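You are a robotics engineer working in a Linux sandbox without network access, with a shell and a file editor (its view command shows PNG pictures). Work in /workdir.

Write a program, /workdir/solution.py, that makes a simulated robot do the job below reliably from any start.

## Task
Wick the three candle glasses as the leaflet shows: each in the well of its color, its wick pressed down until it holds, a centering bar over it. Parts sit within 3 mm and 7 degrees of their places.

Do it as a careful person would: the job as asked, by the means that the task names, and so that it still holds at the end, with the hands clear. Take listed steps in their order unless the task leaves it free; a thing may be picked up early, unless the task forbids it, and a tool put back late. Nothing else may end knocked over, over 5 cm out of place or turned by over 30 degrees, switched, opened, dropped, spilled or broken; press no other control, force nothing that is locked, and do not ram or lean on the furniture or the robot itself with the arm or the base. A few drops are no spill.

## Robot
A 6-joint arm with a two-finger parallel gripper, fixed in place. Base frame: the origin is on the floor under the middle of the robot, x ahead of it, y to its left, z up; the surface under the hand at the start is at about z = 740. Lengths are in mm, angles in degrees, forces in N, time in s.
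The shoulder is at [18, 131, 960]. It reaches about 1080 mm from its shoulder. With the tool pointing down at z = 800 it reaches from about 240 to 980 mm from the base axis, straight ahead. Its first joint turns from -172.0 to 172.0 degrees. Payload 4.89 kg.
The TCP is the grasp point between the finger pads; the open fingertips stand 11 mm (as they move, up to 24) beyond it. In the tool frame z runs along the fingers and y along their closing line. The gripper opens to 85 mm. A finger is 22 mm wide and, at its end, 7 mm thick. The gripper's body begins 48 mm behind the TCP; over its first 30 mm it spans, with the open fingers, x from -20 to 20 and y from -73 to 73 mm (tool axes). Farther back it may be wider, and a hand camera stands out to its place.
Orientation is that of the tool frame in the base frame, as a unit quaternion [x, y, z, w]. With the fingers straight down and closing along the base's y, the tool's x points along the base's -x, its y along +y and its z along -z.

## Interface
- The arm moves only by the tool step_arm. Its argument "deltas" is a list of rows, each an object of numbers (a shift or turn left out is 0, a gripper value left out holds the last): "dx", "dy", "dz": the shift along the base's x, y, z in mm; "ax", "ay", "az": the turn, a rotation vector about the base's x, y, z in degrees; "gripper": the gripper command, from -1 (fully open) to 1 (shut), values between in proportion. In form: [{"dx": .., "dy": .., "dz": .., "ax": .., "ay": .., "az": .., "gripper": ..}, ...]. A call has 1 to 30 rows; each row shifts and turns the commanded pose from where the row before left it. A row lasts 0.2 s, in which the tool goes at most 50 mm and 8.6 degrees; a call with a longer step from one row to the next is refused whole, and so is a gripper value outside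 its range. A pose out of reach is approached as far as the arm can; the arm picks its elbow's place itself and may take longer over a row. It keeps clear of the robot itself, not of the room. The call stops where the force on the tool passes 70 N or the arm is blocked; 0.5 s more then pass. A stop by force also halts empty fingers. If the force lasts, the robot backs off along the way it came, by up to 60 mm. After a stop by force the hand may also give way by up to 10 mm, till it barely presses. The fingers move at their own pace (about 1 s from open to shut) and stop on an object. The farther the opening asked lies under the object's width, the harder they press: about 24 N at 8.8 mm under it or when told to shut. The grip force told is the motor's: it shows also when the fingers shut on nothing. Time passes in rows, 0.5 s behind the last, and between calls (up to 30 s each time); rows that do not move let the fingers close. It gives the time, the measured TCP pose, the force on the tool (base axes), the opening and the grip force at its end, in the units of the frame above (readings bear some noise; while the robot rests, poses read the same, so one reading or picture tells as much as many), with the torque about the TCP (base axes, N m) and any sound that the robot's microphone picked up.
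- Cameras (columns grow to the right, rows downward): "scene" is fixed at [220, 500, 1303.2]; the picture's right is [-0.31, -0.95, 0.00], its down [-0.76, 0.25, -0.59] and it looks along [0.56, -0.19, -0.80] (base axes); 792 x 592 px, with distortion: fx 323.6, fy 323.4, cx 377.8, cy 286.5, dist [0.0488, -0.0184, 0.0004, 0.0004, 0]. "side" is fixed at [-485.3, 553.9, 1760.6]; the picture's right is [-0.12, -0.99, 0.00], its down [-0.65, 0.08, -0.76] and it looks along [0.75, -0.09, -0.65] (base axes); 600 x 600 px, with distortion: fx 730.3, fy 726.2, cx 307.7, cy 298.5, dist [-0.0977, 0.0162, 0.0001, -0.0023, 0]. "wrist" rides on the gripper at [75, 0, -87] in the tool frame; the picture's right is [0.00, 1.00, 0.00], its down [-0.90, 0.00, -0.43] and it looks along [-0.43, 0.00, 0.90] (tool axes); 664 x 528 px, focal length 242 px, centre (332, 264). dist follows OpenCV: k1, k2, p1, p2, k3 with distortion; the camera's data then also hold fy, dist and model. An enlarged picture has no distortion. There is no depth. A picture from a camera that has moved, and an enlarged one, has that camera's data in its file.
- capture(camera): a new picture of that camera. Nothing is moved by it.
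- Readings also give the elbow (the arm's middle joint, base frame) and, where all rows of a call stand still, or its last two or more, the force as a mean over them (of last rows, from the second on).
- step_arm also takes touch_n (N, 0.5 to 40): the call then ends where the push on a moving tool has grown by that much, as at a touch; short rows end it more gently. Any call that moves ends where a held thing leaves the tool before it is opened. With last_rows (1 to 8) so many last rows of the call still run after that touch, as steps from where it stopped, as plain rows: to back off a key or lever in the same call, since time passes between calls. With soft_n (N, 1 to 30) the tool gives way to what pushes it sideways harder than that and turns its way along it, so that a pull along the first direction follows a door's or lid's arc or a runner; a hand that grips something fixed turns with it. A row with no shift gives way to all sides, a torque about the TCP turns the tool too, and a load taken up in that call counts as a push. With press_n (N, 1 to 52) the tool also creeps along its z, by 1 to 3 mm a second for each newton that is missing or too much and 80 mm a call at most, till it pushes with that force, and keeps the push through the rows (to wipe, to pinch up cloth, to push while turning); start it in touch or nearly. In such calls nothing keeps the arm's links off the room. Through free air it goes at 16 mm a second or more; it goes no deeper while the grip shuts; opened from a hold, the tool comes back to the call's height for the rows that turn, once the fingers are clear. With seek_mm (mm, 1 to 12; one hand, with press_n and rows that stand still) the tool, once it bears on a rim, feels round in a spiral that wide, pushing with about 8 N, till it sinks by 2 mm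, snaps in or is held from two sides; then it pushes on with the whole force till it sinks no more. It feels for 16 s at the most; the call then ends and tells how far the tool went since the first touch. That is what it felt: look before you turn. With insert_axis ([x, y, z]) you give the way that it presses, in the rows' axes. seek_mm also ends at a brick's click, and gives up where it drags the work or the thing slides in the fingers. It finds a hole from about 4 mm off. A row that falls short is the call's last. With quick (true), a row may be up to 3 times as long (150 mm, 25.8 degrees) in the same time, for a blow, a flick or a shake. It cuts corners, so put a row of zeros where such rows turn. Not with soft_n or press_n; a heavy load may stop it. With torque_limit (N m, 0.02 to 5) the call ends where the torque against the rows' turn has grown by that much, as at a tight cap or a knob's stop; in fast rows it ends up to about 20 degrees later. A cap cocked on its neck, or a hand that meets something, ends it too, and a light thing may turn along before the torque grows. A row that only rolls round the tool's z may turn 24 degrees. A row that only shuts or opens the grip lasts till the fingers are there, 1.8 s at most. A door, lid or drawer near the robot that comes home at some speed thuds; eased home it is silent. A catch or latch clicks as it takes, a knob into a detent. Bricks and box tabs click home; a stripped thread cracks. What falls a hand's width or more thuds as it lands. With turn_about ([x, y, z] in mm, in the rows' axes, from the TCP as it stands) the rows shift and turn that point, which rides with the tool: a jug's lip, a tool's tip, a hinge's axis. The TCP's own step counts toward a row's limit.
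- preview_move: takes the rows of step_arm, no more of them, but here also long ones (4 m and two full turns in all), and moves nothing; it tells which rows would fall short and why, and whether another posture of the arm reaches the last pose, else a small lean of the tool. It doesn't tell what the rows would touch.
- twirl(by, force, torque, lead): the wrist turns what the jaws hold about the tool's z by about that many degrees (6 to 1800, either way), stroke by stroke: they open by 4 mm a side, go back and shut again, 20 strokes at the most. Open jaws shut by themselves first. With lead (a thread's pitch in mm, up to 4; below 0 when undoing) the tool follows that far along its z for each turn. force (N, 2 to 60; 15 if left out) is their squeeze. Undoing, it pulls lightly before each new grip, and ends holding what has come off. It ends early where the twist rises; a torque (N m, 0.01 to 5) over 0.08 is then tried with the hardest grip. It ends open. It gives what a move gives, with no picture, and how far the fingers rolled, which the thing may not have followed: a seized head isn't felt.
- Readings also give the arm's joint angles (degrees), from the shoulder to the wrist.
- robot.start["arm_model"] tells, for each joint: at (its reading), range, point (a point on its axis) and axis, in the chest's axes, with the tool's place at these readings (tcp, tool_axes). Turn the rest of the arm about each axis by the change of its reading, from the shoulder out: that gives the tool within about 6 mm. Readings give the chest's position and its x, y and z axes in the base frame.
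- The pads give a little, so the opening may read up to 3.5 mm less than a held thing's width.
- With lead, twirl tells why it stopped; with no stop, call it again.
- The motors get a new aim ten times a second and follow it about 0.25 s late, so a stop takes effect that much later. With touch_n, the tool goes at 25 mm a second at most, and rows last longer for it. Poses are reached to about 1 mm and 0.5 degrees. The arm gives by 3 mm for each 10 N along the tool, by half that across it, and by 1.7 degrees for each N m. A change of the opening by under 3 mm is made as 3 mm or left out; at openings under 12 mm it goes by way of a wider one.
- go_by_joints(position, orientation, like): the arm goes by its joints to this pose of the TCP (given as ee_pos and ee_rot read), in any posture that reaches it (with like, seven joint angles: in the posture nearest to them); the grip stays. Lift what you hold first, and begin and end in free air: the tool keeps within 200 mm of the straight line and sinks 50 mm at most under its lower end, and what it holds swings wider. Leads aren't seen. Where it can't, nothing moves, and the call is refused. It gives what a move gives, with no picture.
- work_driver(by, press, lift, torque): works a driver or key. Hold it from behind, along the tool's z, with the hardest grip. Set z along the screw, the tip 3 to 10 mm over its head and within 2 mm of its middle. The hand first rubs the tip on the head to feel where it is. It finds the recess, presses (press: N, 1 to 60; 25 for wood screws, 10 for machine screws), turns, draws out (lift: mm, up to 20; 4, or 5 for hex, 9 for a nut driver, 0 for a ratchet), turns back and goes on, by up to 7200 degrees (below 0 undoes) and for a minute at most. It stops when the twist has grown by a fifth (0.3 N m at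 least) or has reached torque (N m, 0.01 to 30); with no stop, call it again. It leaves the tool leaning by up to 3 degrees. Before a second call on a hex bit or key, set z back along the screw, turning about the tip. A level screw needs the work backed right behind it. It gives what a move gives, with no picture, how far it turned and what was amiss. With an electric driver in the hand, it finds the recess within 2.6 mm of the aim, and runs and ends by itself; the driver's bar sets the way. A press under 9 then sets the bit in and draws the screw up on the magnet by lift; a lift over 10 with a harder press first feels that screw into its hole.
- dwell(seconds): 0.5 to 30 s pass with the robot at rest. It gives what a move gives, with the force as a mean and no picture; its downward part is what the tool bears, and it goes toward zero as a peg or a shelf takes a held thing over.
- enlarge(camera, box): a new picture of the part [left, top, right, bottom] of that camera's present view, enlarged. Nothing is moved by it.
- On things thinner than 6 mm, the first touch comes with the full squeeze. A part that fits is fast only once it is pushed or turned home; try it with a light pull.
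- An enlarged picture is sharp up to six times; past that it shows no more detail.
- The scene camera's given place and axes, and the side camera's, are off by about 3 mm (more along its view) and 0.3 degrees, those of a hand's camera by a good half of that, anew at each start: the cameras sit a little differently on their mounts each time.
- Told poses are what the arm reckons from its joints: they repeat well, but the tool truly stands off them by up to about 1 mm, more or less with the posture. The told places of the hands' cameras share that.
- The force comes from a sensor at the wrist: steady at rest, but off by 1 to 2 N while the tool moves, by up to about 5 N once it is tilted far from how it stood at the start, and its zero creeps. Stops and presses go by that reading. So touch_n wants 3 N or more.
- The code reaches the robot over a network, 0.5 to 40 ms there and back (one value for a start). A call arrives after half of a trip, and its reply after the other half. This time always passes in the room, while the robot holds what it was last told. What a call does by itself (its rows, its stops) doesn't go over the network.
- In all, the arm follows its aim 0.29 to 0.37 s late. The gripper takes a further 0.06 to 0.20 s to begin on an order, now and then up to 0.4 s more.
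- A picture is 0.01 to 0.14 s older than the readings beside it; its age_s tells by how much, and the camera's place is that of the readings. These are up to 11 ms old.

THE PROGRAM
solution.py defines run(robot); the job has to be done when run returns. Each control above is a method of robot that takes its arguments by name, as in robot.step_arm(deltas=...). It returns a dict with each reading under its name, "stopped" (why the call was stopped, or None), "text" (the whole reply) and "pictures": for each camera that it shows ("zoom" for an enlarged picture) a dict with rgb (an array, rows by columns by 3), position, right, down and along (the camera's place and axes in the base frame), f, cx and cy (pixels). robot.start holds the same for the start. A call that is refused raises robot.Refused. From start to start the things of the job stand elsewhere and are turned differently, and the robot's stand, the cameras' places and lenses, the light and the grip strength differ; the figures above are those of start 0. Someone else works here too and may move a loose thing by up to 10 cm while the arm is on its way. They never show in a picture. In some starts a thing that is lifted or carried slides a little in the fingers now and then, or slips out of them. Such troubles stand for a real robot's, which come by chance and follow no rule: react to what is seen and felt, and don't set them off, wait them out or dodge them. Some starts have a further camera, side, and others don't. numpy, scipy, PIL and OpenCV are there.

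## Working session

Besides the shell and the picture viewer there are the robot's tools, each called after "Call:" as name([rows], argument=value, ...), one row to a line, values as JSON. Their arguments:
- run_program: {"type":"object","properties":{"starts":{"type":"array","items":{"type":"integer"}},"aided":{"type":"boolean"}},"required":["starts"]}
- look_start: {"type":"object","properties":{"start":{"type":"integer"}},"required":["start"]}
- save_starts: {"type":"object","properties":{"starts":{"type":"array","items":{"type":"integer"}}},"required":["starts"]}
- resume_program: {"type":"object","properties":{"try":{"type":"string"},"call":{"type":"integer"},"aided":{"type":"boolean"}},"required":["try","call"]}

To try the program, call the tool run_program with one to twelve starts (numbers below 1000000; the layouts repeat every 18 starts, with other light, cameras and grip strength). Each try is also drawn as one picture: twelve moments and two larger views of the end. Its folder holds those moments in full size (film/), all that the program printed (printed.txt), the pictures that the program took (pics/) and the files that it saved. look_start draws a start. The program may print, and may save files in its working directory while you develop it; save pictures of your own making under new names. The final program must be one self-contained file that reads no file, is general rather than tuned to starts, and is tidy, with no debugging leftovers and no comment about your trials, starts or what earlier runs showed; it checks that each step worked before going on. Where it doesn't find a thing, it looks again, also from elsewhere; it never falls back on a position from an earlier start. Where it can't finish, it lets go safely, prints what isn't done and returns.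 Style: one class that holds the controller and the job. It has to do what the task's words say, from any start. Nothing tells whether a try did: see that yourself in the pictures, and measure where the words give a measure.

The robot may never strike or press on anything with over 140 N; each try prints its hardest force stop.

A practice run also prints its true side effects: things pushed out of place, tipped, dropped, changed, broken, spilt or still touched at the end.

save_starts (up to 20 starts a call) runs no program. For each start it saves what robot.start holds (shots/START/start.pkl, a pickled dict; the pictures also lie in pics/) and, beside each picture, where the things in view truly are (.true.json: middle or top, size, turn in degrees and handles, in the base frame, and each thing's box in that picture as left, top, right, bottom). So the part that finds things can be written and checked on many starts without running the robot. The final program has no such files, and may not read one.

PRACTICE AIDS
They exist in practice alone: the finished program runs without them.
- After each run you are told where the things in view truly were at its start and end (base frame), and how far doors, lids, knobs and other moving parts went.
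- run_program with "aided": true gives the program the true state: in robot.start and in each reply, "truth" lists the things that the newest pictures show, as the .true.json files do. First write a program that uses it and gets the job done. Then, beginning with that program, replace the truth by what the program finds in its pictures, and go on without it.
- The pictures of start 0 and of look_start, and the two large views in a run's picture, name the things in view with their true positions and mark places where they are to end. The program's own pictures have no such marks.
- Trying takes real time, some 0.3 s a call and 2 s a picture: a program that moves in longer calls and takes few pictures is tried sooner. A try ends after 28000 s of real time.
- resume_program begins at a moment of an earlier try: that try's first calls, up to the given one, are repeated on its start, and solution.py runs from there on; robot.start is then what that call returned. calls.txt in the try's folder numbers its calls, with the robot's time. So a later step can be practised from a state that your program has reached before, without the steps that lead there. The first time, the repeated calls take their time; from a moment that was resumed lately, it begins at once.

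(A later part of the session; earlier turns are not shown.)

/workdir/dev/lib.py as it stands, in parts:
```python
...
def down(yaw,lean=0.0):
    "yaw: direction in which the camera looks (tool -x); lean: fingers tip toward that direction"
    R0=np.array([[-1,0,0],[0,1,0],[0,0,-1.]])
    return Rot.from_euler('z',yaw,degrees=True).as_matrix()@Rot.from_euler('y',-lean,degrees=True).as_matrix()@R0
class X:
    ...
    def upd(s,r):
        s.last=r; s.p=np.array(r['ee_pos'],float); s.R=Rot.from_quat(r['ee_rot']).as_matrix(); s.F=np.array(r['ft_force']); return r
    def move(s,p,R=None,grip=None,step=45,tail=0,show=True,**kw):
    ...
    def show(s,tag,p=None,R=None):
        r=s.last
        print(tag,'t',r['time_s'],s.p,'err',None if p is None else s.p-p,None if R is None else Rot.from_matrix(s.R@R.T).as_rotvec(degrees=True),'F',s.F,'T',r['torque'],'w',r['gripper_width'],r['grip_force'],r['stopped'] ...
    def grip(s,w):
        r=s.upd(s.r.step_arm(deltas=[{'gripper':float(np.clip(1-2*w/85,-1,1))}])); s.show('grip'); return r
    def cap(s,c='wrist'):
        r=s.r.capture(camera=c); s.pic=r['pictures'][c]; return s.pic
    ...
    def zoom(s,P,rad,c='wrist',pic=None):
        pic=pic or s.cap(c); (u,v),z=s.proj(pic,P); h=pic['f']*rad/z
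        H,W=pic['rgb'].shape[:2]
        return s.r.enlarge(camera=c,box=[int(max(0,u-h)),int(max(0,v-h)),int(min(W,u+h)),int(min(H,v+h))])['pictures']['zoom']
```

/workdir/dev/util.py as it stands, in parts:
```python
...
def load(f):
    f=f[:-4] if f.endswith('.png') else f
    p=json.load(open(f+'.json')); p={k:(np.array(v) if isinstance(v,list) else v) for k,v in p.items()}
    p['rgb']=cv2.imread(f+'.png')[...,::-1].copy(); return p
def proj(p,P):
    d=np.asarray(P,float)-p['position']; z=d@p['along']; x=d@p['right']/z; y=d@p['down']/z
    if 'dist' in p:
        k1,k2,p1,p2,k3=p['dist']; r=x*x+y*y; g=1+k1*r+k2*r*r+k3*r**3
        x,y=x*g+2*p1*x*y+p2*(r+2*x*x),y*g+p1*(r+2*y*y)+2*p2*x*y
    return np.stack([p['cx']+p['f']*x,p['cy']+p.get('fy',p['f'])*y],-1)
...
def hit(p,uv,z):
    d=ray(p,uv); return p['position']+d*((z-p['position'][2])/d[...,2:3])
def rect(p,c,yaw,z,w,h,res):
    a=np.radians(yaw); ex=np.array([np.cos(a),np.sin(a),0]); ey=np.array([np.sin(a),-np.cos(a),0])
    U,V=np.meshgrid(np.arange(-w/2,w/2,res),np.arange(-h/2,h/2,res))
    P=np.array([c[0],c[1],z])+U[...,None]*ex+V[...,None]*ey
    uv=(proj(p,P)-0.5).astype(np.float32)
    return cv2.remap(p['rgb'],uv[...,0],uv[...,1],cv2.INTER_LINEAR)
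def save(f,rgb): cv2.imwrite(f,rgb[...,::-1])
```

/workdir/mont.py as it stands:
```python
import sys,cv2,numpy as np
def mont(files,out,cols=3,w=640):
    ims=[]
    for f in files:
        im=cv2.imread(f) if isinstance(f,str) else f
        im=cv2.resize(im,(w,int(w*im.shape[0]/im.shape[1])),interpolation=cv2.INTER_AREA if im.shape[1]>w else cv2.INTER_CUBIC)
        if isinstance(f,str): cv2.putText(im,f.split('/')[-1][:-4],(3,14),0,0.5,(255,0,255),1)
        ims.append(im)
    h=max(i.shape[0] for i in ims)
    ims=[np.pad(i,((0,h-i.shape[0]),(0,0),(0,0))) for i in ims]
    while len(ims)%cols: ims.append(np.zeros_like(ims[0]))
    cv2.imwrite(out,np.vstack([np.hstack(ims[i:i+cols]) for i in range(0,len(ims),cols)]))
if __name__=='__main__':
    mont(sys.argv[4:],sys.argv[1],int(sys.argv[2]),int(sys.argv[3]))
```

View /workdir/m.png

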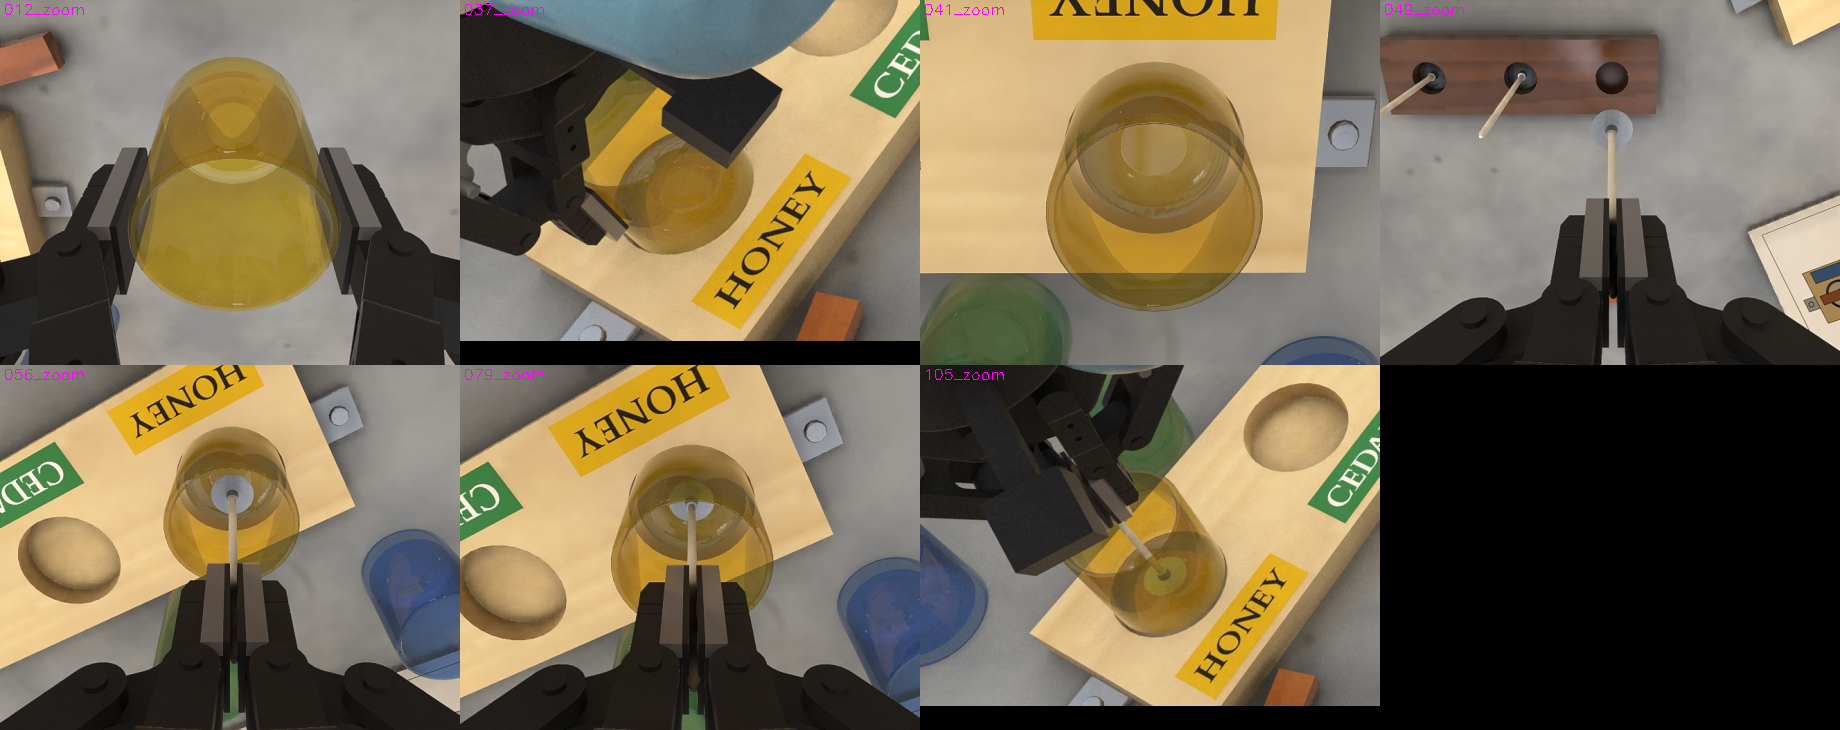

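```bash
cd /workdir; python3 - <<'E'
s=open('dev/lib.py').read()
s=s.replace("r['stopped'],r.get('sound',''))","(r['stopped'] or '')[:50],[l[:150] for l in r['text'].split('\\n') if l.split(':')[0] not in ('time_s','ee_pos','ee_rot','ft_force','torque','gripper_width','grip_force','joint angles','elbow','chest position','chest axes') and not l.startswith(('joints allow','stopped in','the force as a mean'))] or '')")
s+='''
    def truth(s,key,near):
        r=s.r.capture(camera='wrist')
        for t in r['truth']:
            if key in t['name'] and np.linalg.norm(np.array(t['centre'][:2])-near[:2])<60: print('    TRUTH',t['name'],t['centre'],t['yaw'],t['tilt'],t['foot_top_z'])
        return r['pictures']['wrist']
    def rel(s,tag,rows,**kw):
        r=s.upd(s.r.step_arm(deltas=rows,**kw)); s.show(tag); return r
'''
open('dev/lib.py','w').write(s)
E
cat > dev/e4.py <<'E'
def run(robot):
    x=X(robot); R=down(45); Z={'dz':0}
    W=np.array([515.98,657.34])
    x.move([329,716,900],R);  x.move([329,716,795],R); x.grip(0)
    x.move([329,716,860],R)
    x.move(np.r_[W,840],R); x.move(np.r_[W,820],R)
    for i in range(10):
        x.rel('g',[{'dz':-2}])
    x.truth('glass',W)
    x.grip(85); x.move(np.r_[W,900],R); x.truth('glass',W)
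    R=down(17)
    x.move([777,408,920],R,grip=0.3);  x.move([777,408,850],R); x.grip(0); x.truth('wick',x.p)
    x.move([777,408,950],R)
    x.move(np.r_[W,950],R); x.move(np.r_[W,880],R)
    x.move(np.r_[W,830],R,touch_n=3); x.truth('candle',W)
    for i in range(6):
        x.rel('w',[{'dz':-1.5},Z,Z]); x.truth('wick',W)
    x.rel('up',[{'dz':5}])
    x.grip(30); x.truth('candle',W)
    x.move(np.r_[W,930],R); p=x.cap(); x.zoom(np.r_[W,810],60,pic=p)
    x.move([531,289,930],down(129),grip=0.1); x.move([531,289,769.5],down(129)); x.grip(0)
    x.move([531,289,920],down(129)); x.move(np.r_[W,930],down(135)); x.move(np.r_[W,900],down(135)); p=x.cap(); x.zoom(x.p+[0,0,-25],50,pic=p)
    x.move(np.r_[W,820],down(135),touch_n=5); p=x.truth('',W); x.zoom(x.p+[0,0,-15],55,pic=p)
    for i in range(3):
        x.rel('b',[{'dz':-1.5},Z,Z]); 
    x.rel('up',[{'dz':4}])
    x.grip(35); x.move(np.r_[W,930],down(135)); p=x.truth('',W); x.zoom(np.r_[W,810],60,pic=p); x.zoom(np.r_[W,810],70,'side')
E
cat dev/lib.py dev/e4.py > solution.py
```

```text
(no output)
```

Call:
run_program(starts=[0], aided=true)

```text
start 0: the program ran to its end; ended at 66 s after 68 calls; force stops 0; side effects: none; picture: runs/006_start0/film.png
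truly, at the start (base frame, mm): yellow candle glass middle [329.0, 716.0, 773.0], turned 140.0 degrees; green candle glass middle [611.0, 672.0, 773.0], turned -148.0 degrees; blue candle glass middle [546.0, 777.0, 773.0], turned -178.0 degrees; centering bar middle [421.0, 625.0, 747.0], turned -30.0 degrees; centering bar middle [531.0, 289.0, 747.0], turned -51.0 degrees; centering bar middle [927.0, 460.0, 747.0], turned -167.0 degrees; candle wick middle [777.0, 408.0, 801.0], turned -73.0 degrees; candle wick middle [795.0, 351.0, 801.0], turned -73.0 degrees; candle wick middle [813.0, 294.0, 801.0], turned -73.0 degrees
truly, at the end (base frame, mm): yellow candle glass middle [516.0, 657.0, 781.0], turned 141.0 degrees; green candle glass middle [611.0, 672.0, 773.0], turned -148.0 degrees; blue candle glass middle [546.0, 777.0, 773.0], turned -178.0 degrees; centering bar middle [421.0, 625.0, 747.0], turned -30.0 degrees; centering bar middle [516.0, 658.0, 817.0], turned -45.0 degrees; centering bar middle [927.0, 460.0, 747.0], turned -167.0 degrees; candle wick middle [516.0, 657.0, 810.0], turned -79.0 degrees; candle wick middle [795.0, 351.0, 801.0], turned -73.0 degrees; candle wick middle [813.0, 294.0, 801.0], turned -73.0 degrees; wicking leaflet middle [793.0, 770.0, 873.0], turned -46.0 degrees
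 err None None F [0.2 0.1 0. ] T [-0.01, 0.02, 0.01] w 30.0 0.1  ['mean force: [0.19, -0.08, 0.46]']
    TRUTH yellow candle glass [516.0, 657.0, 781.0] 141.0 0 [748.0, 814.0]
    TRUTH candle wick [516.0, 657.0, 810.0] -79.0 0 [754.0, 865.0]
move t 43.9 [516.1 656.9 930.5] err [ 0.12 -0.44  0.5 ] [ 0.02 -0.11  0.02] F [ 0.   0.  -0.6] T [-0.02, 0.0, 0.0] w 30.0 0.1  
move t 47.4 [532.  288.3 929.8] err [ 1.  -0.7 -0.2] [0.41 0.06 0.07] F [-0.4  0.1 -0.3] T [-0.03, -0.05, 0.0] w 37.9 0.1  
move t 48.8 [530.9 289.1 769.4] err [-0.1  0.1 -0.1] [-0.51 -0.27 -0.08] F [ 0.  -0.1 -0.1] T [0.02, 0.0, 0.01] w 37.9 0.1  
grip t 50.3 [530.9 289.1 769.3] err None None F [ 0.1 -0.4  0.1] T [0.06, 0.04, 0.03] w 18.0 23.8  ['mean force: [0.04, -0.32, 0.09]']
move t 51.7 [530.7 289.4 920.5] err [-0.3  0.4  0.5] [-0.    0.26 -0.08] F [ 0.1 -0.9 -0.1] T [0.13, 0.01, -0.01] w 18.0 23.5  
move t 54.3 [516.2 657.8 930.2] err [0.22 0.46 0.2 ] [ 0.27 -0.24 -0.18] F [ 0.7 -0.5 -0.3] T [0.07, 0.1, 0.0] w 18.0 23.3  
move t 55.1 [516.4 657.1 899.4] err [ 0.42 -0.24 -0.6 ] [-0.26 -0.02  0.23] F [ 0.6  0.1 -0.1] T [-0.01, 0.09, 0.01] w 18.0 23.0  
move t 58.7 [516.1 657.3 839. ] err [ 0.12 -0.04 19.  ] [-0.06  0.15 -0.28] F [-0.3  0.1  0.7] T [0.04, 0.02, 0.01] w 18.0 24.0 stopped in row 2: the force on the tool changed by 
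    TRUTH yellow candle glass [516.0, 657.0, 781.0] 141.0 0 [748.0, 814.0]
    TRUTH centering bar [516.0, 657.0, 817.0] -45.0 0 [810.0, 824.0]
    TRUTH candle wick [516.0, 657.0, 810.0] -79.0 0 [754.0, 865.0]
b t 60.0 [516.  657.3 839. ] err None None F [ 0.3 -0.7  3. ] T [0.06, 0.05, 0.01] w 18.0 24.0  ['mean force: [-0.13, -0.3, 2.76]']
b t 61.2 [516.1 657.3 839. ] err None None F [-1.  -0.8  6.6] T [0.05, 0.05, 0.04] w 18.0 23.9  ['mean force: [-0.73, -0.89, 6.56]']
b t 62.4 [516.1 657.3 839. ] err None None F [-1.1 -0.7  8. ] T [-0.07, 0.04, 0.05] w 18.0 24.0  ['mean force: [-1.09, -1.38, 8.51]']
up t 63.3 [516.1 657.3 839. ] err None None F [ 0.  -0.4  3. ] T [0.03, 0.0, 0.01] w 18.0 24.3  
grip t 64.5 [516.2 657.2 838.6] err None None F [ 0.  -0.2  0.1] T [0.03, 0.0, 0.01] w 35.5 0.0  ['mean force: [0.04, -0.37, 0.68]']
move t 65.8 [515.3 657.2 930.1] err [-0.68 -0.14  0.1 ] [ 0.11 -0.04  0.23] F [ 0.6 -0.3  0.1] T [0.03, 0.09, -0.01] w 35.5 0.1  
    TRUTH yellow candle glass [516.0, 657.0, 781.0] 141.0 0 [748.0, 814.0]
    TRUTH centering bar [516.0, 658.0, 817.0] -45.0 0 [810.0, 824.0]
    TRUTH candle wick [516.0, 657.0, 810.0] -79.0 0 [754.0, 865.0]
```

```bash
cd /workdir; cut -c1-260 runs/006_start0/printed.txt | head -50;  python3 mont.py m.png 3 500 $(ls runs/006_start0/pics/*zoom*.png)
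```

```text
move t 3.0 [329.  715.5 899.6] err [ 0.  -0.5 -0.4] [ 0.04 -0.11  0.03] F [ 0.1 -0.5  0.1] T [0.07, 0.01, 0.0] w 85.2 0.0  
move t 4.3 [329.5 716.6 795. ] err [0.5 0.6 0. ] [-0.11 -0.04  0.03] F [ 0.1 -0.5  0. ] T [0.08, 0.02, 0.02] w 85.2 0.0  
grip t 6.3 [329.4 716.6 795. ] err None None F [-0.1 -0.4  0.2] T [0.08, -0.01, 0.02] w 54.0 24.0  ['mean force: [-0.09, -0.4, 0.17]']
move t 7.4 [328.9 716.  860.5] err [-0.1  0.   0.5] [-0.11 -0.04  0.03] F [ 0.  -0.4 -1.1] T [0.06, 0.0, -0.01] w 54.0 22.8  
move t 9.2 [516.3 657.3 839.9] err [ 0.32 -0.04 -0.1 ] [0.08 0.41 0.03] F [-0.9  0.  -1.2] T [-0.01, -0.13, -0.02] w 54.0 23.1  
move t 10.0 [516.3 657.3 819.9] err [ 0.32 -0.04 -0.1 ] [-0.02 -0.26  0.13] F [ 0.2 -0.5 -0.7] T [0.09, 0.03, 0.0] w 54.0 23.8  
g t 10.8 [515.5 657.6 817.5] err None None F [ 0.6  0.  -0.9] T [0.0, 0.1, 0.0] w 54.0 23.8  
g t 11.7 [515.4 657.7 816. ] err None None F [ 0.3 -0.1 -1. ] T [0.02, 0.05, 0.01] w 54.0 23.3  
g t 12.5 [515.8 657.9 814.2] err None None F [1.  0.4 1. ] T [0.03, 0.02, 0.0] w 54.0 23.3  
g t 13.4 [515.8 657.7 814.2] err None None F [1.2 1.9 3.8] T [0.08, 0.03, -0.04] w 54.0 23.2  
g t 14.2 [516.  658.1 810.8] err None None F [1.9 1.5 1.7] T [0.05, -0.01, 0.01] w 54.0 22.4  
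g t 15.0 [516.  658.  810.8] err None None F [2.3 2.7 4.3] T [0.05, 0.12, -0.02] w 54.0 23.3  
g t 15.9 [516.3 658.2 810.5] err None None F [2.9 2.5 7.4] T [0.02, 0.15, -0.02] w 54.0 22.8  
g t 16.7 [517.1 658.4 809.7] err None None F [ 4.8  2.3 10.3] T [0.05, 0.14, 0.03] w 54.0 23.6  
g t 17.6 [516.  657.7 801.9] err None None F [1.6 1.1 0.7] T [-0.02, 0.15, 0.02] w 54.0 23.6  
g t 18.4 [515.8 657.6 801.9] err None None F [1.1 0.1 3.8] T [0.02, 0.11, 0.01] w 54.0 23.2  
    TRUTH yellow candle glass [516.0, 657.0, 781.0] 141.0 0 [748.0, 814.0]
grip t 20.3 [515.8 657.6 801.9] err None None F [ 0.2  0.  -0.5] T [0.0, 0.03, 0.02] w 85.2 0.0  ['mean force: [0.32, -0.1, -0.02]']
move t 21.5 [515.7 657.1 898. ] err [-0.28 -0.24 -2.  ] [ 0.04 -0.11  0.03] F [ 0.1 -0.3 -0.5] T [0.03, 0.02, 0.02] w 85.2 0.0  
    TRUTH yellow candle glass [516.0, 657.0, 781.0] 141.0 0 [748.0, 814.0]
move t 24.0 [777.  407.7 919.2] err [ 0.  -0.3 -0.8] [0.1  0.13 0.02] F [-0.1 -0.7  0.3] T [0.07, -0.03, -0.01] w 29.5 0.0  
move t 25.0 [776.9 407.8 850.4] err [-0.1 -0.2  0.4] [0.   0.   0.02] F [-0.2 -0.6  0.2] T [0.11, 0.0, 0.0] w 29.5 0.1  
grip t 26.5 [776.8 407.8 850.3] err None None F [-0.1 -0.4  0.3] T [0.06, 0.0, 0.0] w 3.1 18.4  ['mean force: [-0.12, -0.26, 0.53]']
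    TRUTH candle wick [778.0, 408.0, 802.0] -73.0 0 [746.0, 857.0]
    TRUTH candle wick [795.0, 351.0, 801.0] -73.0 0 [746.0, 857.0]
    TRUTH wick stand [795.0, 351.0, 749.0] -73.0 0 [740.0, 758.0]
move t 27.8 [777.  408.  949.7] err [ 0.   0.  -0.3] [-0.02  0.11  0.02] F [ 0.6 -0.3 -0.2] T [0.04, 0.09, -0.01] w 3.1 18.2  
move t 30.2 [515.5 658.2 949.5] err [-0.48  0.86 -0.5 ] [-0.11 -0.02  0.02] F [ 0.7 -0.4 -0.7] T [0.07, 0.12, -0.01] w 3.1 19.3  
move t 31.2 [516.3 656.6 880.7] err [ 0.32 -0.74  0.7 ] [0.   0.   0.02] F [0.  0.  0.6] T [-0.01, 0.0, 0.01] w 3.1 19.1  
move t 33.1 [516.5 657.4 859.8] err [ 0.52  0.06 29.8 ] [ 0.02 -0.11  0.02] F [0.5 0.3 0.7] T [0.03, -0.02, 0.02] w 3.1 19.1 stopped in row 2: the force on the tool changed by 
    TRUTH yellow candle glass [516.0, 657.0, 781.0] 141.0 0 [748.0, 814.0]
    TRUTH candle wick [517.0, 657.0, 811.0] -78.0 1 [755.0, 867.0]
w t 34.3 [516.5 657.5 859.7] err None None F [0.5 0.1 3.3] T [-0.01, 0.08, 0.02] w 3.1 18.8  ['mean force: [0.57, 0.21, 3.11]']
    TRUTH candle wick [517.0, 657.0, 811.0] -78.0 1 [755.0, 866.0]
w t 35.6 [516.7 657.7 859.6] err None None F [0.2 0.  5.4] T [-0.04, 0.06, 0.02] w 3.1 18.4  ['mean force: [0.28, 0.04, 5.37]']
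    TRUTH candle wick [517.0, 657.0, 811.0] -78.0 1 [755.0, 866.0]
w t 36.9 [516.9 657.9 859.5] err None None F [0.3 0.1 7. ] T [-0.07, 0.11, 0.01] w 3.1 18.8  ['mean force: [0.23, -0.02, 7.21]']
    TRUTH candle wick [517.0, 658.0, 811.0] -78.0 1 [755.0, 866.0]
w t 38.1 [517.  657.6 859.4] err None None F [ 0.7 -0.1 10.5] T [0.0, 0.16, 0.01] w 3.1 19.0  ['mean force: [0.35, 0.05, 10.36]']
    TRUTH candle wick [517.0, 658.0, 810.0] -79.0 1 [755.0, 866.0]
w t 39.4 [515.9 657.7 857.8] err None None F [-2.  -1.7 10.7] T [-0.05, 0.14, 0.01] w 3.1 18.5  ['mean force: [-1.99, -1.5, 10.51]', 'heard: snap']
    TRUTH candle wick [516.0, 657.0, 810.0] -79.0 0 [754.0, 865.0]
w t 40.7 [516.5 657.7 856.4] err None None F [-2.3 -1.6 11.7] T [-0.02, 0.15, 0.01] w 3.1 19.0  ['mean force: [-2.14, -2.0, 11.49]']
    TRUTH candle wick [516.0, 657.0, 810.0] -79.0 0 [754.0, 865.0]
up t 41.6 [516.5 657.7 856.4] err None None F [ 0.2 -0.3  2.7] T [0.02, 0.06, -0.01] w 3.1 19.2  
grip t 42.8 [516.  657.6 855.7] err None None F [0.2 0.1 0. ] T [-0.01, 0.02, 0.01] w 30.0 0.1  ['mean force: [0.19, -0.08, 0.46]']
    TRUTH yellow candle glass [516.0, 657.0, 781.0] 141.0 0 [748.0, 814.0]
    TRUTH candle wick [516.0, 657.0, 810.0] -79.0 0 [754.0, 865.0]
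move t 43.9 [516.1 656.9 930.5] err [ 0.12 -0.44  0.5 ] [ 0.02 -0.11  0.02] F [ 0.   0.  -0.6] T [-0.02, 0.0, 0.0] w 30.0 0.1  
move t 47.4 [532.  288.3 929.8] err [ 1.  -0.7 -0.2] [0.41 0.06 0.07] F [-0.4  0.1 -0.3] T [-0.03, -0.05, 0.0] w 37.9 0.1  
```

View /workdir/m.png

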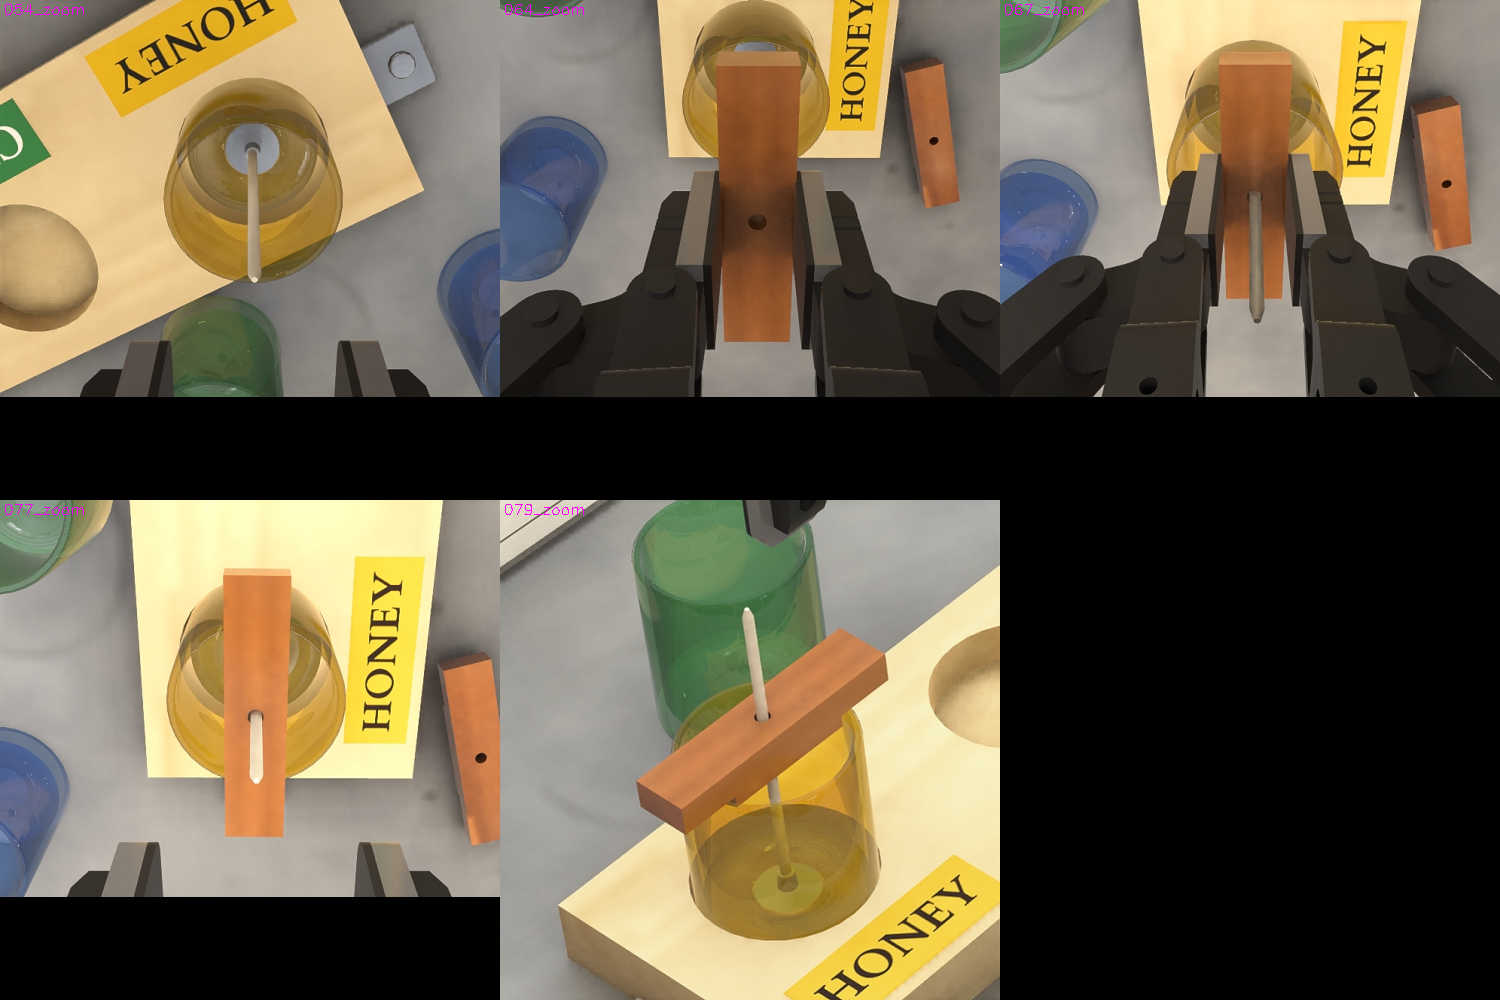

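```bash
cd /workdir; cat > dev/e5.py <<'E'
def run(robot):
    x=X(robot); out=[]
    x.move(np.r_[x.p[:2],1150],show=False)
    for az,r,z,lean in ((15,540,1180,15),(43,540,1180,15),(71,540,1180,15),(43,660,1120,25)):
        a=np.radians(az); x.move([60+r*np.cos(a),r*np.sin(a),z],down(az,lean),show=False)
        q=robot.capture(camera='wrist'); out.append((q['pictures']['wrist'],q['truth']))
    pickle.dump(out,open('survey.pkl','wb'))
    print({t['name']:t for o in out for t in o[1]}.get('wicking leaflet'))
E
cat dev/lib.py dev/e5.py > solution.py
```

```text
(no output)
```

Call:
run_program(starts=[0,1,2], aided=true)

```text
start 0: the program ran to its end; ended at 9 s after 9 calls; force stops 0; side effects: none; picture: runs/007_start0/film.png
truly, at the start (base frame, mm): yellow candle glass middle [329.0, 716.0, 773.0], turned 140.0 degrees; green candle glass middle [611.0, 672.0, 773.0], turned -148.0 degrees; blue candle glass middle [546.0, 777.0, 773.0], turned -178.0 degrees; centering bar middle [421.0, 625.0, 747.0], turned -30.0 degrees; centering bar middle [531.0, 289.0, 747.0], turned -51.0 degrees; centering bar middle [927.0, 460.0, 747.0], turned -167.0 degrees; candle wick middle [777.0, 408.0, 801.0], turned -73.0 degrees; candle wick middle [795.0, 351.0, 801.0], turned -73.0 degrees; candle wick middle [813.0, 294.0, 801.0], turned -73.0 degrees
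truly, at the end (base frame, mm): yellow candle glass middle [329.0, 716.0, 773.0], turned 140.0 degrees; green candle glass middle [611.0, 672.0, 773.0], turned -148.0 degrees; blue candle glass middle [546.0, 777.0, 773.0], turned -178.0 degrees; centering bar middle [421.0, 625.0, 747.0], turned -30.0 degrees; centering bar middle [531.0, 289.0, 747.0], turned -51.0 degrees; centering bar middle [927.0, 460.0, 747.0], turned -167.0 degrees; candle wick middle [777.0, 408.0, 801.0], turned -73.0 degrees; candle wick middle [795.0, 351.0, 801.0], turned -73.0 degrees; candle wick middle [813.0, 294.0, 801.0], turned -73.0 degrees
None

start 1: the program ran to its end; ended at 9 s after 9 calls; force stops 0; side effects: none; picture: runs/007_start1/film.png
truly, at the start (base frame, mm): yellow candle glass middle [337.0, 737.0, 773.0], turned -48.0 degrees; green candle glass middle [401.0, 848.0, 773.0], turned -152.0 degrees; blue candle glass middle [581.0, 634.0, 773.0], turned 145.0 degrees; centering bar middle [604.0, 287.0, 747.0], turned 135.0 degrees; centering bar middle [453.0, 479.0, 747.0], turned 109.0 degrees; centering bar middle [726.0, 513.0, 747.0], turned 150.0 degrees; candle wick middle [775.0, 382.0, 801.0], turned -45.0 degrees; candle wick middle [817.0, 340.0, 801.0], turned -45.0 degrees; candle wick middle [860.0, 298.0, 801.0], turned -45.0 degrees; wick stand middle [817.0, 340.0, 749.0], turned -45.0 degrees
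truly, at the end (base frame, mm): yellow candle glass middle [337.0, 737.0, 773.0], turned -48.0 degrees; green candle glass middle [401.0, 848.0, 773.0], turned -152.0 degrees; blue candle glass middle [581.0, 634.0, 773.0], turned 145.0 degrees; centering bar middle [604.0, 287.0, 747.0], turned 135.0 degrees; centering bar middle [453.0, 479.0, 747.0], turned 109.0 degrees; centering bar middle [726.0, 513.0, 747.0], turned 150.0 degrees; candle wick middle [775.0, 382.0, 801.0], turned -45.0 degrees; candle wick middle [817.0, 340.0, 801.0], turned -45.0 degrees; candle wick middle [860.0, 298.0, 801.0], turned -45.0 degrees
None

start 2: the program ran to its end; ended at 10 s after 9 calls; force stops 0; side effects: none; picture: runs/007_start2/film.png
truly, at the start (base frame, mm): yellow candle glass middle [666.0, 612.0, 773.0], turned 122.0 degrees; green candle glass middle [418.0, 626.0, 773.0], turned -93.0 degrees; blue candle glass middle [363.0, 726.0, 773.0], turned 92.0 degrees; centering bar middle [637.0, 389.0, 747.0], turned -33.0 degrees; centering bar middle [796.0, 150.0, 747.0], turned -119.0 degrees; centering bar middle [910.0, 525.0, 747.0], turned 35.0 degrees; candle wick middle [794.0, 394.0, 801.0], turned -42.0 degrees; candle wick middle [839.0, 354.0, 801.0], turned -42.0 degrees; candle wick middle [883.0, 314.0, 801.0], turned -42.0 degrees
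truly, at the end (base frame, mm): yellow candle glass middle [666.0, 612.0, 773.0], turned 122.0 degrees; green candle glass middle [418.0, 626.0, 773.0], turned -93.0 degrees; blue candle glass middle [363.0, 726.0, 773.0], turned 92.0 degrees; centering bar middle [637.0, 389.0, 747.0], turned -33.0 degrees; centering bar middle [796.0, 150.0, 747.0], turned -119.0 degrees; centering bar middle [910.0, 525.0, 747.0], turned 35.0 degrees; candle wick middle [794.0, 394.0, 801.0], turned -42.0 degrees; candle wick middle [839.0, 354.0, 801.0], turned -42.0 degrees; candle wick middle [883.0, 314.0, 801.0], turned -42.0 degrees
None
```

```bash
cd /workdir; ls runs/007_start0; python3 mont.py m.png 4 480 $(ls runs/007_start[012]/pics/00[1-9]_wrist.png)
```

```text
calls.txt
film
film.png
pics
printed.txt
solution.py
survey.pkl
```

View /workdir/m.png

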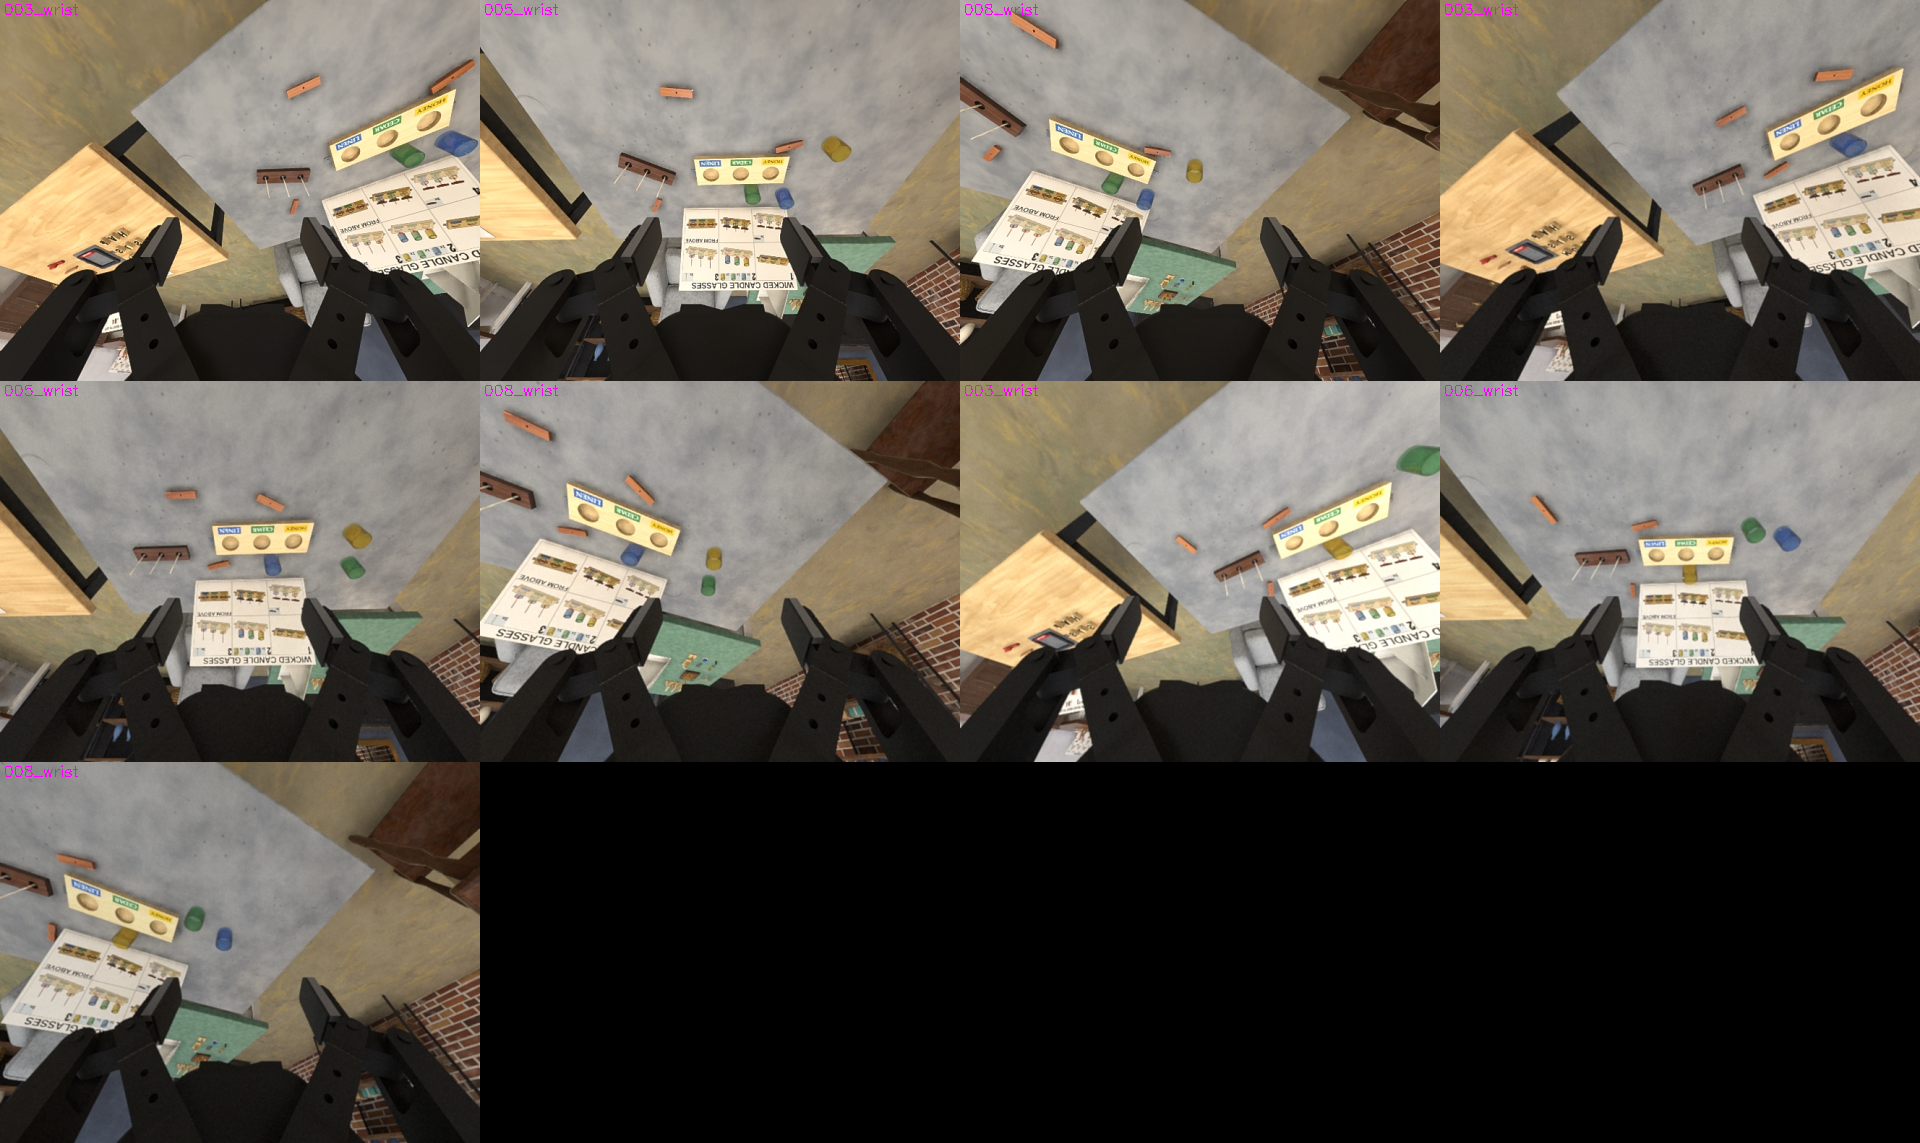

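```bash
cd /workdir; python3 mont.py m2.png 6 330 $(for s in $(seq 0 17); do echo shots/$s/pics/000_wrist.png; done)
```

```text
(no output)
```

View /workdir/m2.png

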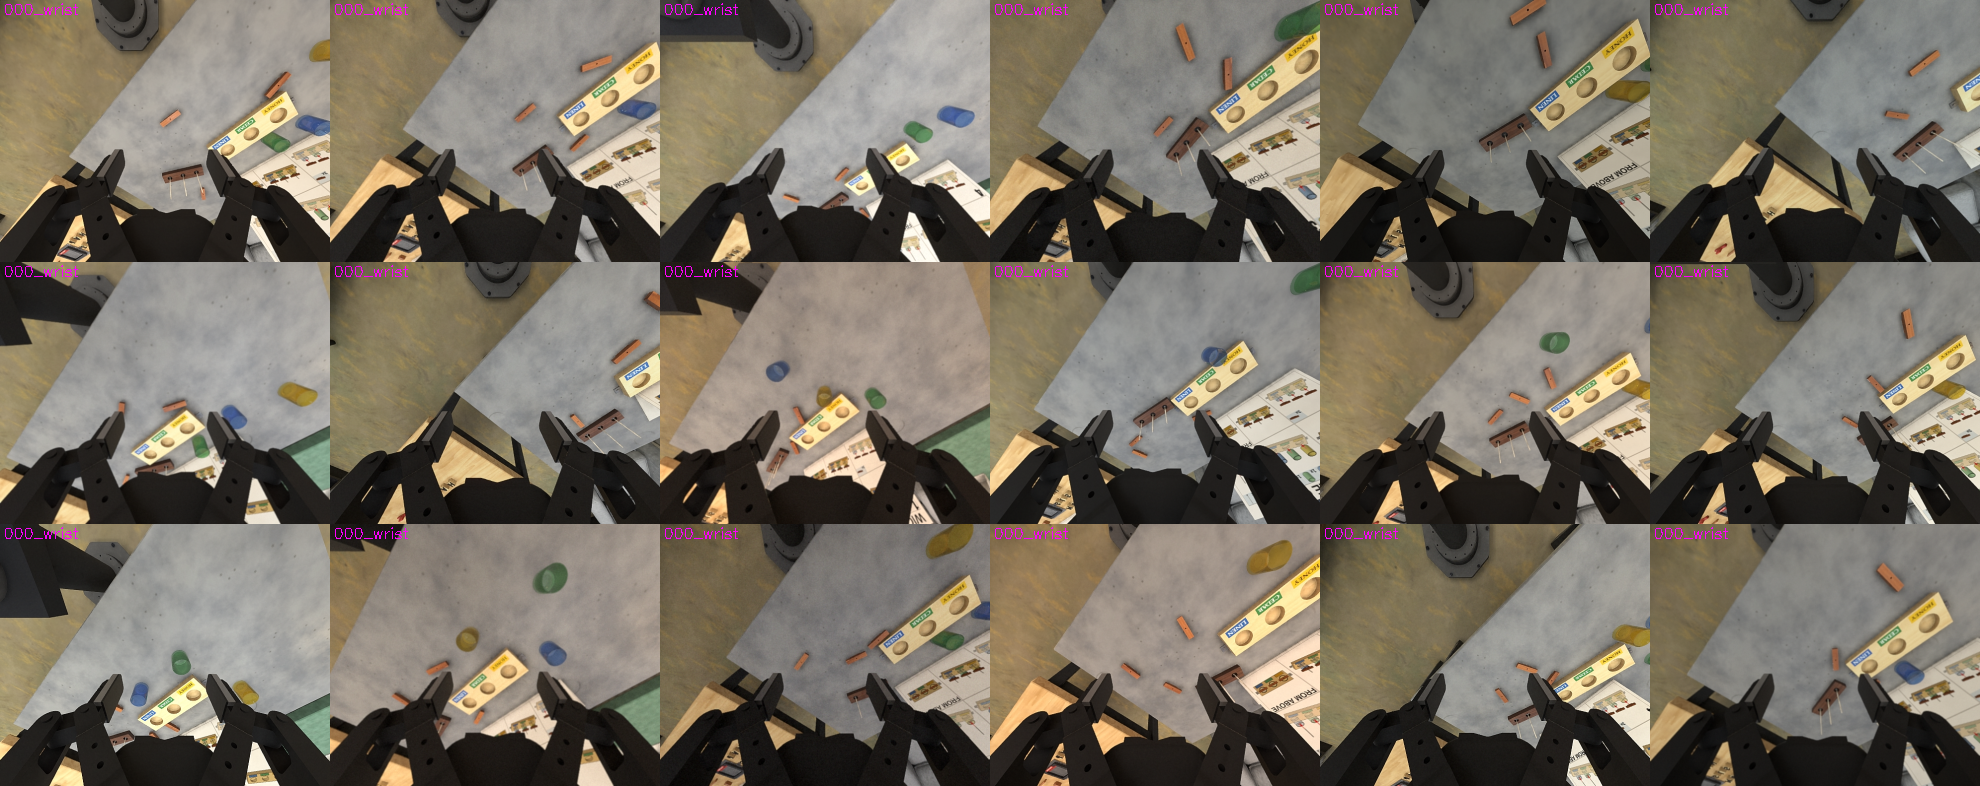

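```bash
cd /workdir; cat > /tmp/c.py <<'E'
import sys; sys.path.insert(0,'/workdir/dev'); sys.path.insert(0,'/workdir')
from util import *; import glob,pickle
from collections import defaultdict
S=defaultdict(list)
def samp(p,P):
    uv=proj(p,P); 
    if (uv<3).any() or (uv[...,0]>660).any() or (uv[...,1]>295).any(): return None
    uv=uv.astype(int); return np.median(p['rgb'][uv[:,1],uv[:,0]].astype(float),0)
def feat(c,w):
    c=(c+4)/(w+4); l=np.log(c); a=l[0]-l[1]; b=l[1]-l[2]
    x=(2*l[0]-l[1]-l[2])/2; y=(l[1]-l[2])*.866
    return np.degrees(np.arctan2(y,x)),np.hypot(x,y),c.mean()
sets=[]
for s in range(18):
    d=pickle.load(open(f'/workdir/shots/{s}/start.pkl','rb')); p=d['pictures']['wrist']
    g=np.stack(np.meshgrid(np.arange(-60,160,5),np.arange(-60,160,5)),-1).reshape(-1,2)
    uv=proj(p,np.c_[g+d['ee_pos'][:2],np.full(len(g),740)]).astype(int); w=np.median(p['rgb'][uv[:,1],uv[:,0]].astype(float),0)
    print(s,w,end='; ')
    T=json.load(open(f'/workdir/shots/{s}/pics/000_wrist.true.json'))['things']
    for t in T:
        c=np.array(t['centre']); a=np.radians(t['yaw']); e=np.array([np.cos(a),np.sin(a),0]); n=np.array([-e[1],e[0],0])
        if 'glass' in t['name']: P=c+np.random.uniform(-14,14,(50,3))
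        elif 'bar' in t['name']: P=c+[0,0,7]+np.linspace(-30,30,20)[:,None]*e
        elif 'stand' in t['name']: P=c+[0,0,9]+np.linspace(-80,80,20)[:,None]*e+18*n
        else: continue
        col=samp(p,P)
        if col is not None: S[t['name']].append(feat(col,w))
    for P in np.random.uniform(0,200,(30,2)):
        col=samp(p,np.r_[P+d['ee_pos'][:2]-[100,0],740][None]); 
        if col is not None: S['table'].append(feat(col,w))
print()
for k,v in S.items(): print(k,len(v),'\n',np.percentile(v,[0,10,50,90,100],axis=0).T)
sc=load('/workdir/shots/0/pics/000_scene'); sd=load('/workdir/shots/0/pics/000_side')
from scipy.optimize import least_squares
w=pickle.load(open('/workdir/runs/007_start0/survey.pkl','rb'))[1][0]
k=664/480
for name,obs in dict(BL=[(sc,(120,367)),(sd,(96,353))],BR=[(sc,(272,226)),(w,((684-480)*k,209*k))],TR=[(sc,(175,94)),(sd,(183,133)),(w,((680-480)*k,290*k))],TL=[(sd,(18,218))]).items():
    if len(obs)>1: r=least_squares(lambda P:np.concatenate([proj(p,P)-u for p,u in obs]),[700,700,800]); print(name,r.x,r.fun)
print(hit(sd,[41,315],740))
save('/workdir/m.png',np.hstack([rect(w,[650,650],-45,740,1100,900,1.5)]))
E
python3 /tmp/c.py
```

```text
0 [172. 167. 161.]; 1 [151. 148. 145.]; 2 [174. 173. 172.]; 3 [130. 129. 127.]; 4 [112. 114. 110.]; 5 [137. 142. 141.]; 6 [162. 162. 161.]; 7 [154. 154. 152.]; 8 [163. 149. 137.]; 9 [144. 145. 145.]; 10 [158. 152. 145.]; 11 [142. 143. 141.]; 12 [164. 165. 163.]; 13 [149. 139. 129.]; 14 [121.  118.  117.5]; 15 [158. 146. 137.]; 16 [152. 152. 148.]; 17 [129. 129. 127.]; 
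blue candle glass 6 
 [[-146.02 -145.97 -143.51 -140.1  -139.96]
 [   0.29    0.32    0.56    0.65    0.66]
 [   0.59    0.6     0.66    0.71    0.72]]
centering bar 21 
 [[24.15 24.9  27.73 31.16 32.34]
 [ 0.55  0.63  0.71  0.79  0.87]
 [ 0.74  0.79  0.88  0.95  0.97]]
table 540 
 [[-179.66 -149.12   19.14  131.67  180.  ]
 [   0.      0.01    0.01    0.03    0.82]
 [   0.21    0.93    1.      1.06    1.5 ]]
green candle glass 7 
 [[109.15 117.55 124.19 133.54 134.03]
 [  0.22   0.22   0.36   0.44   0.44]
 [  0.51   0.53   0.61   0.71   0.72]]
yellow candle glass 9 
 [[47.92 48.35 49.57 51.58 53.61]
 [ 0.56  0.59  1.02  1.12  1.13]
 [ 0.66  0.66  0.66  0.71  0.74]]
BL [575.21 850.25 754.99] [ 2.22  2.06 -2.33 -2.9 ]
BR [886.7  561.07 730.12] [ 0.17  0.3  -0.09  0.43]
TR [ 964.86  652.85 1013.52] [ 1.43  2.91 -0.85 -0.29 -0.64  4.22]
[712.23 972.07 740.  ]
```

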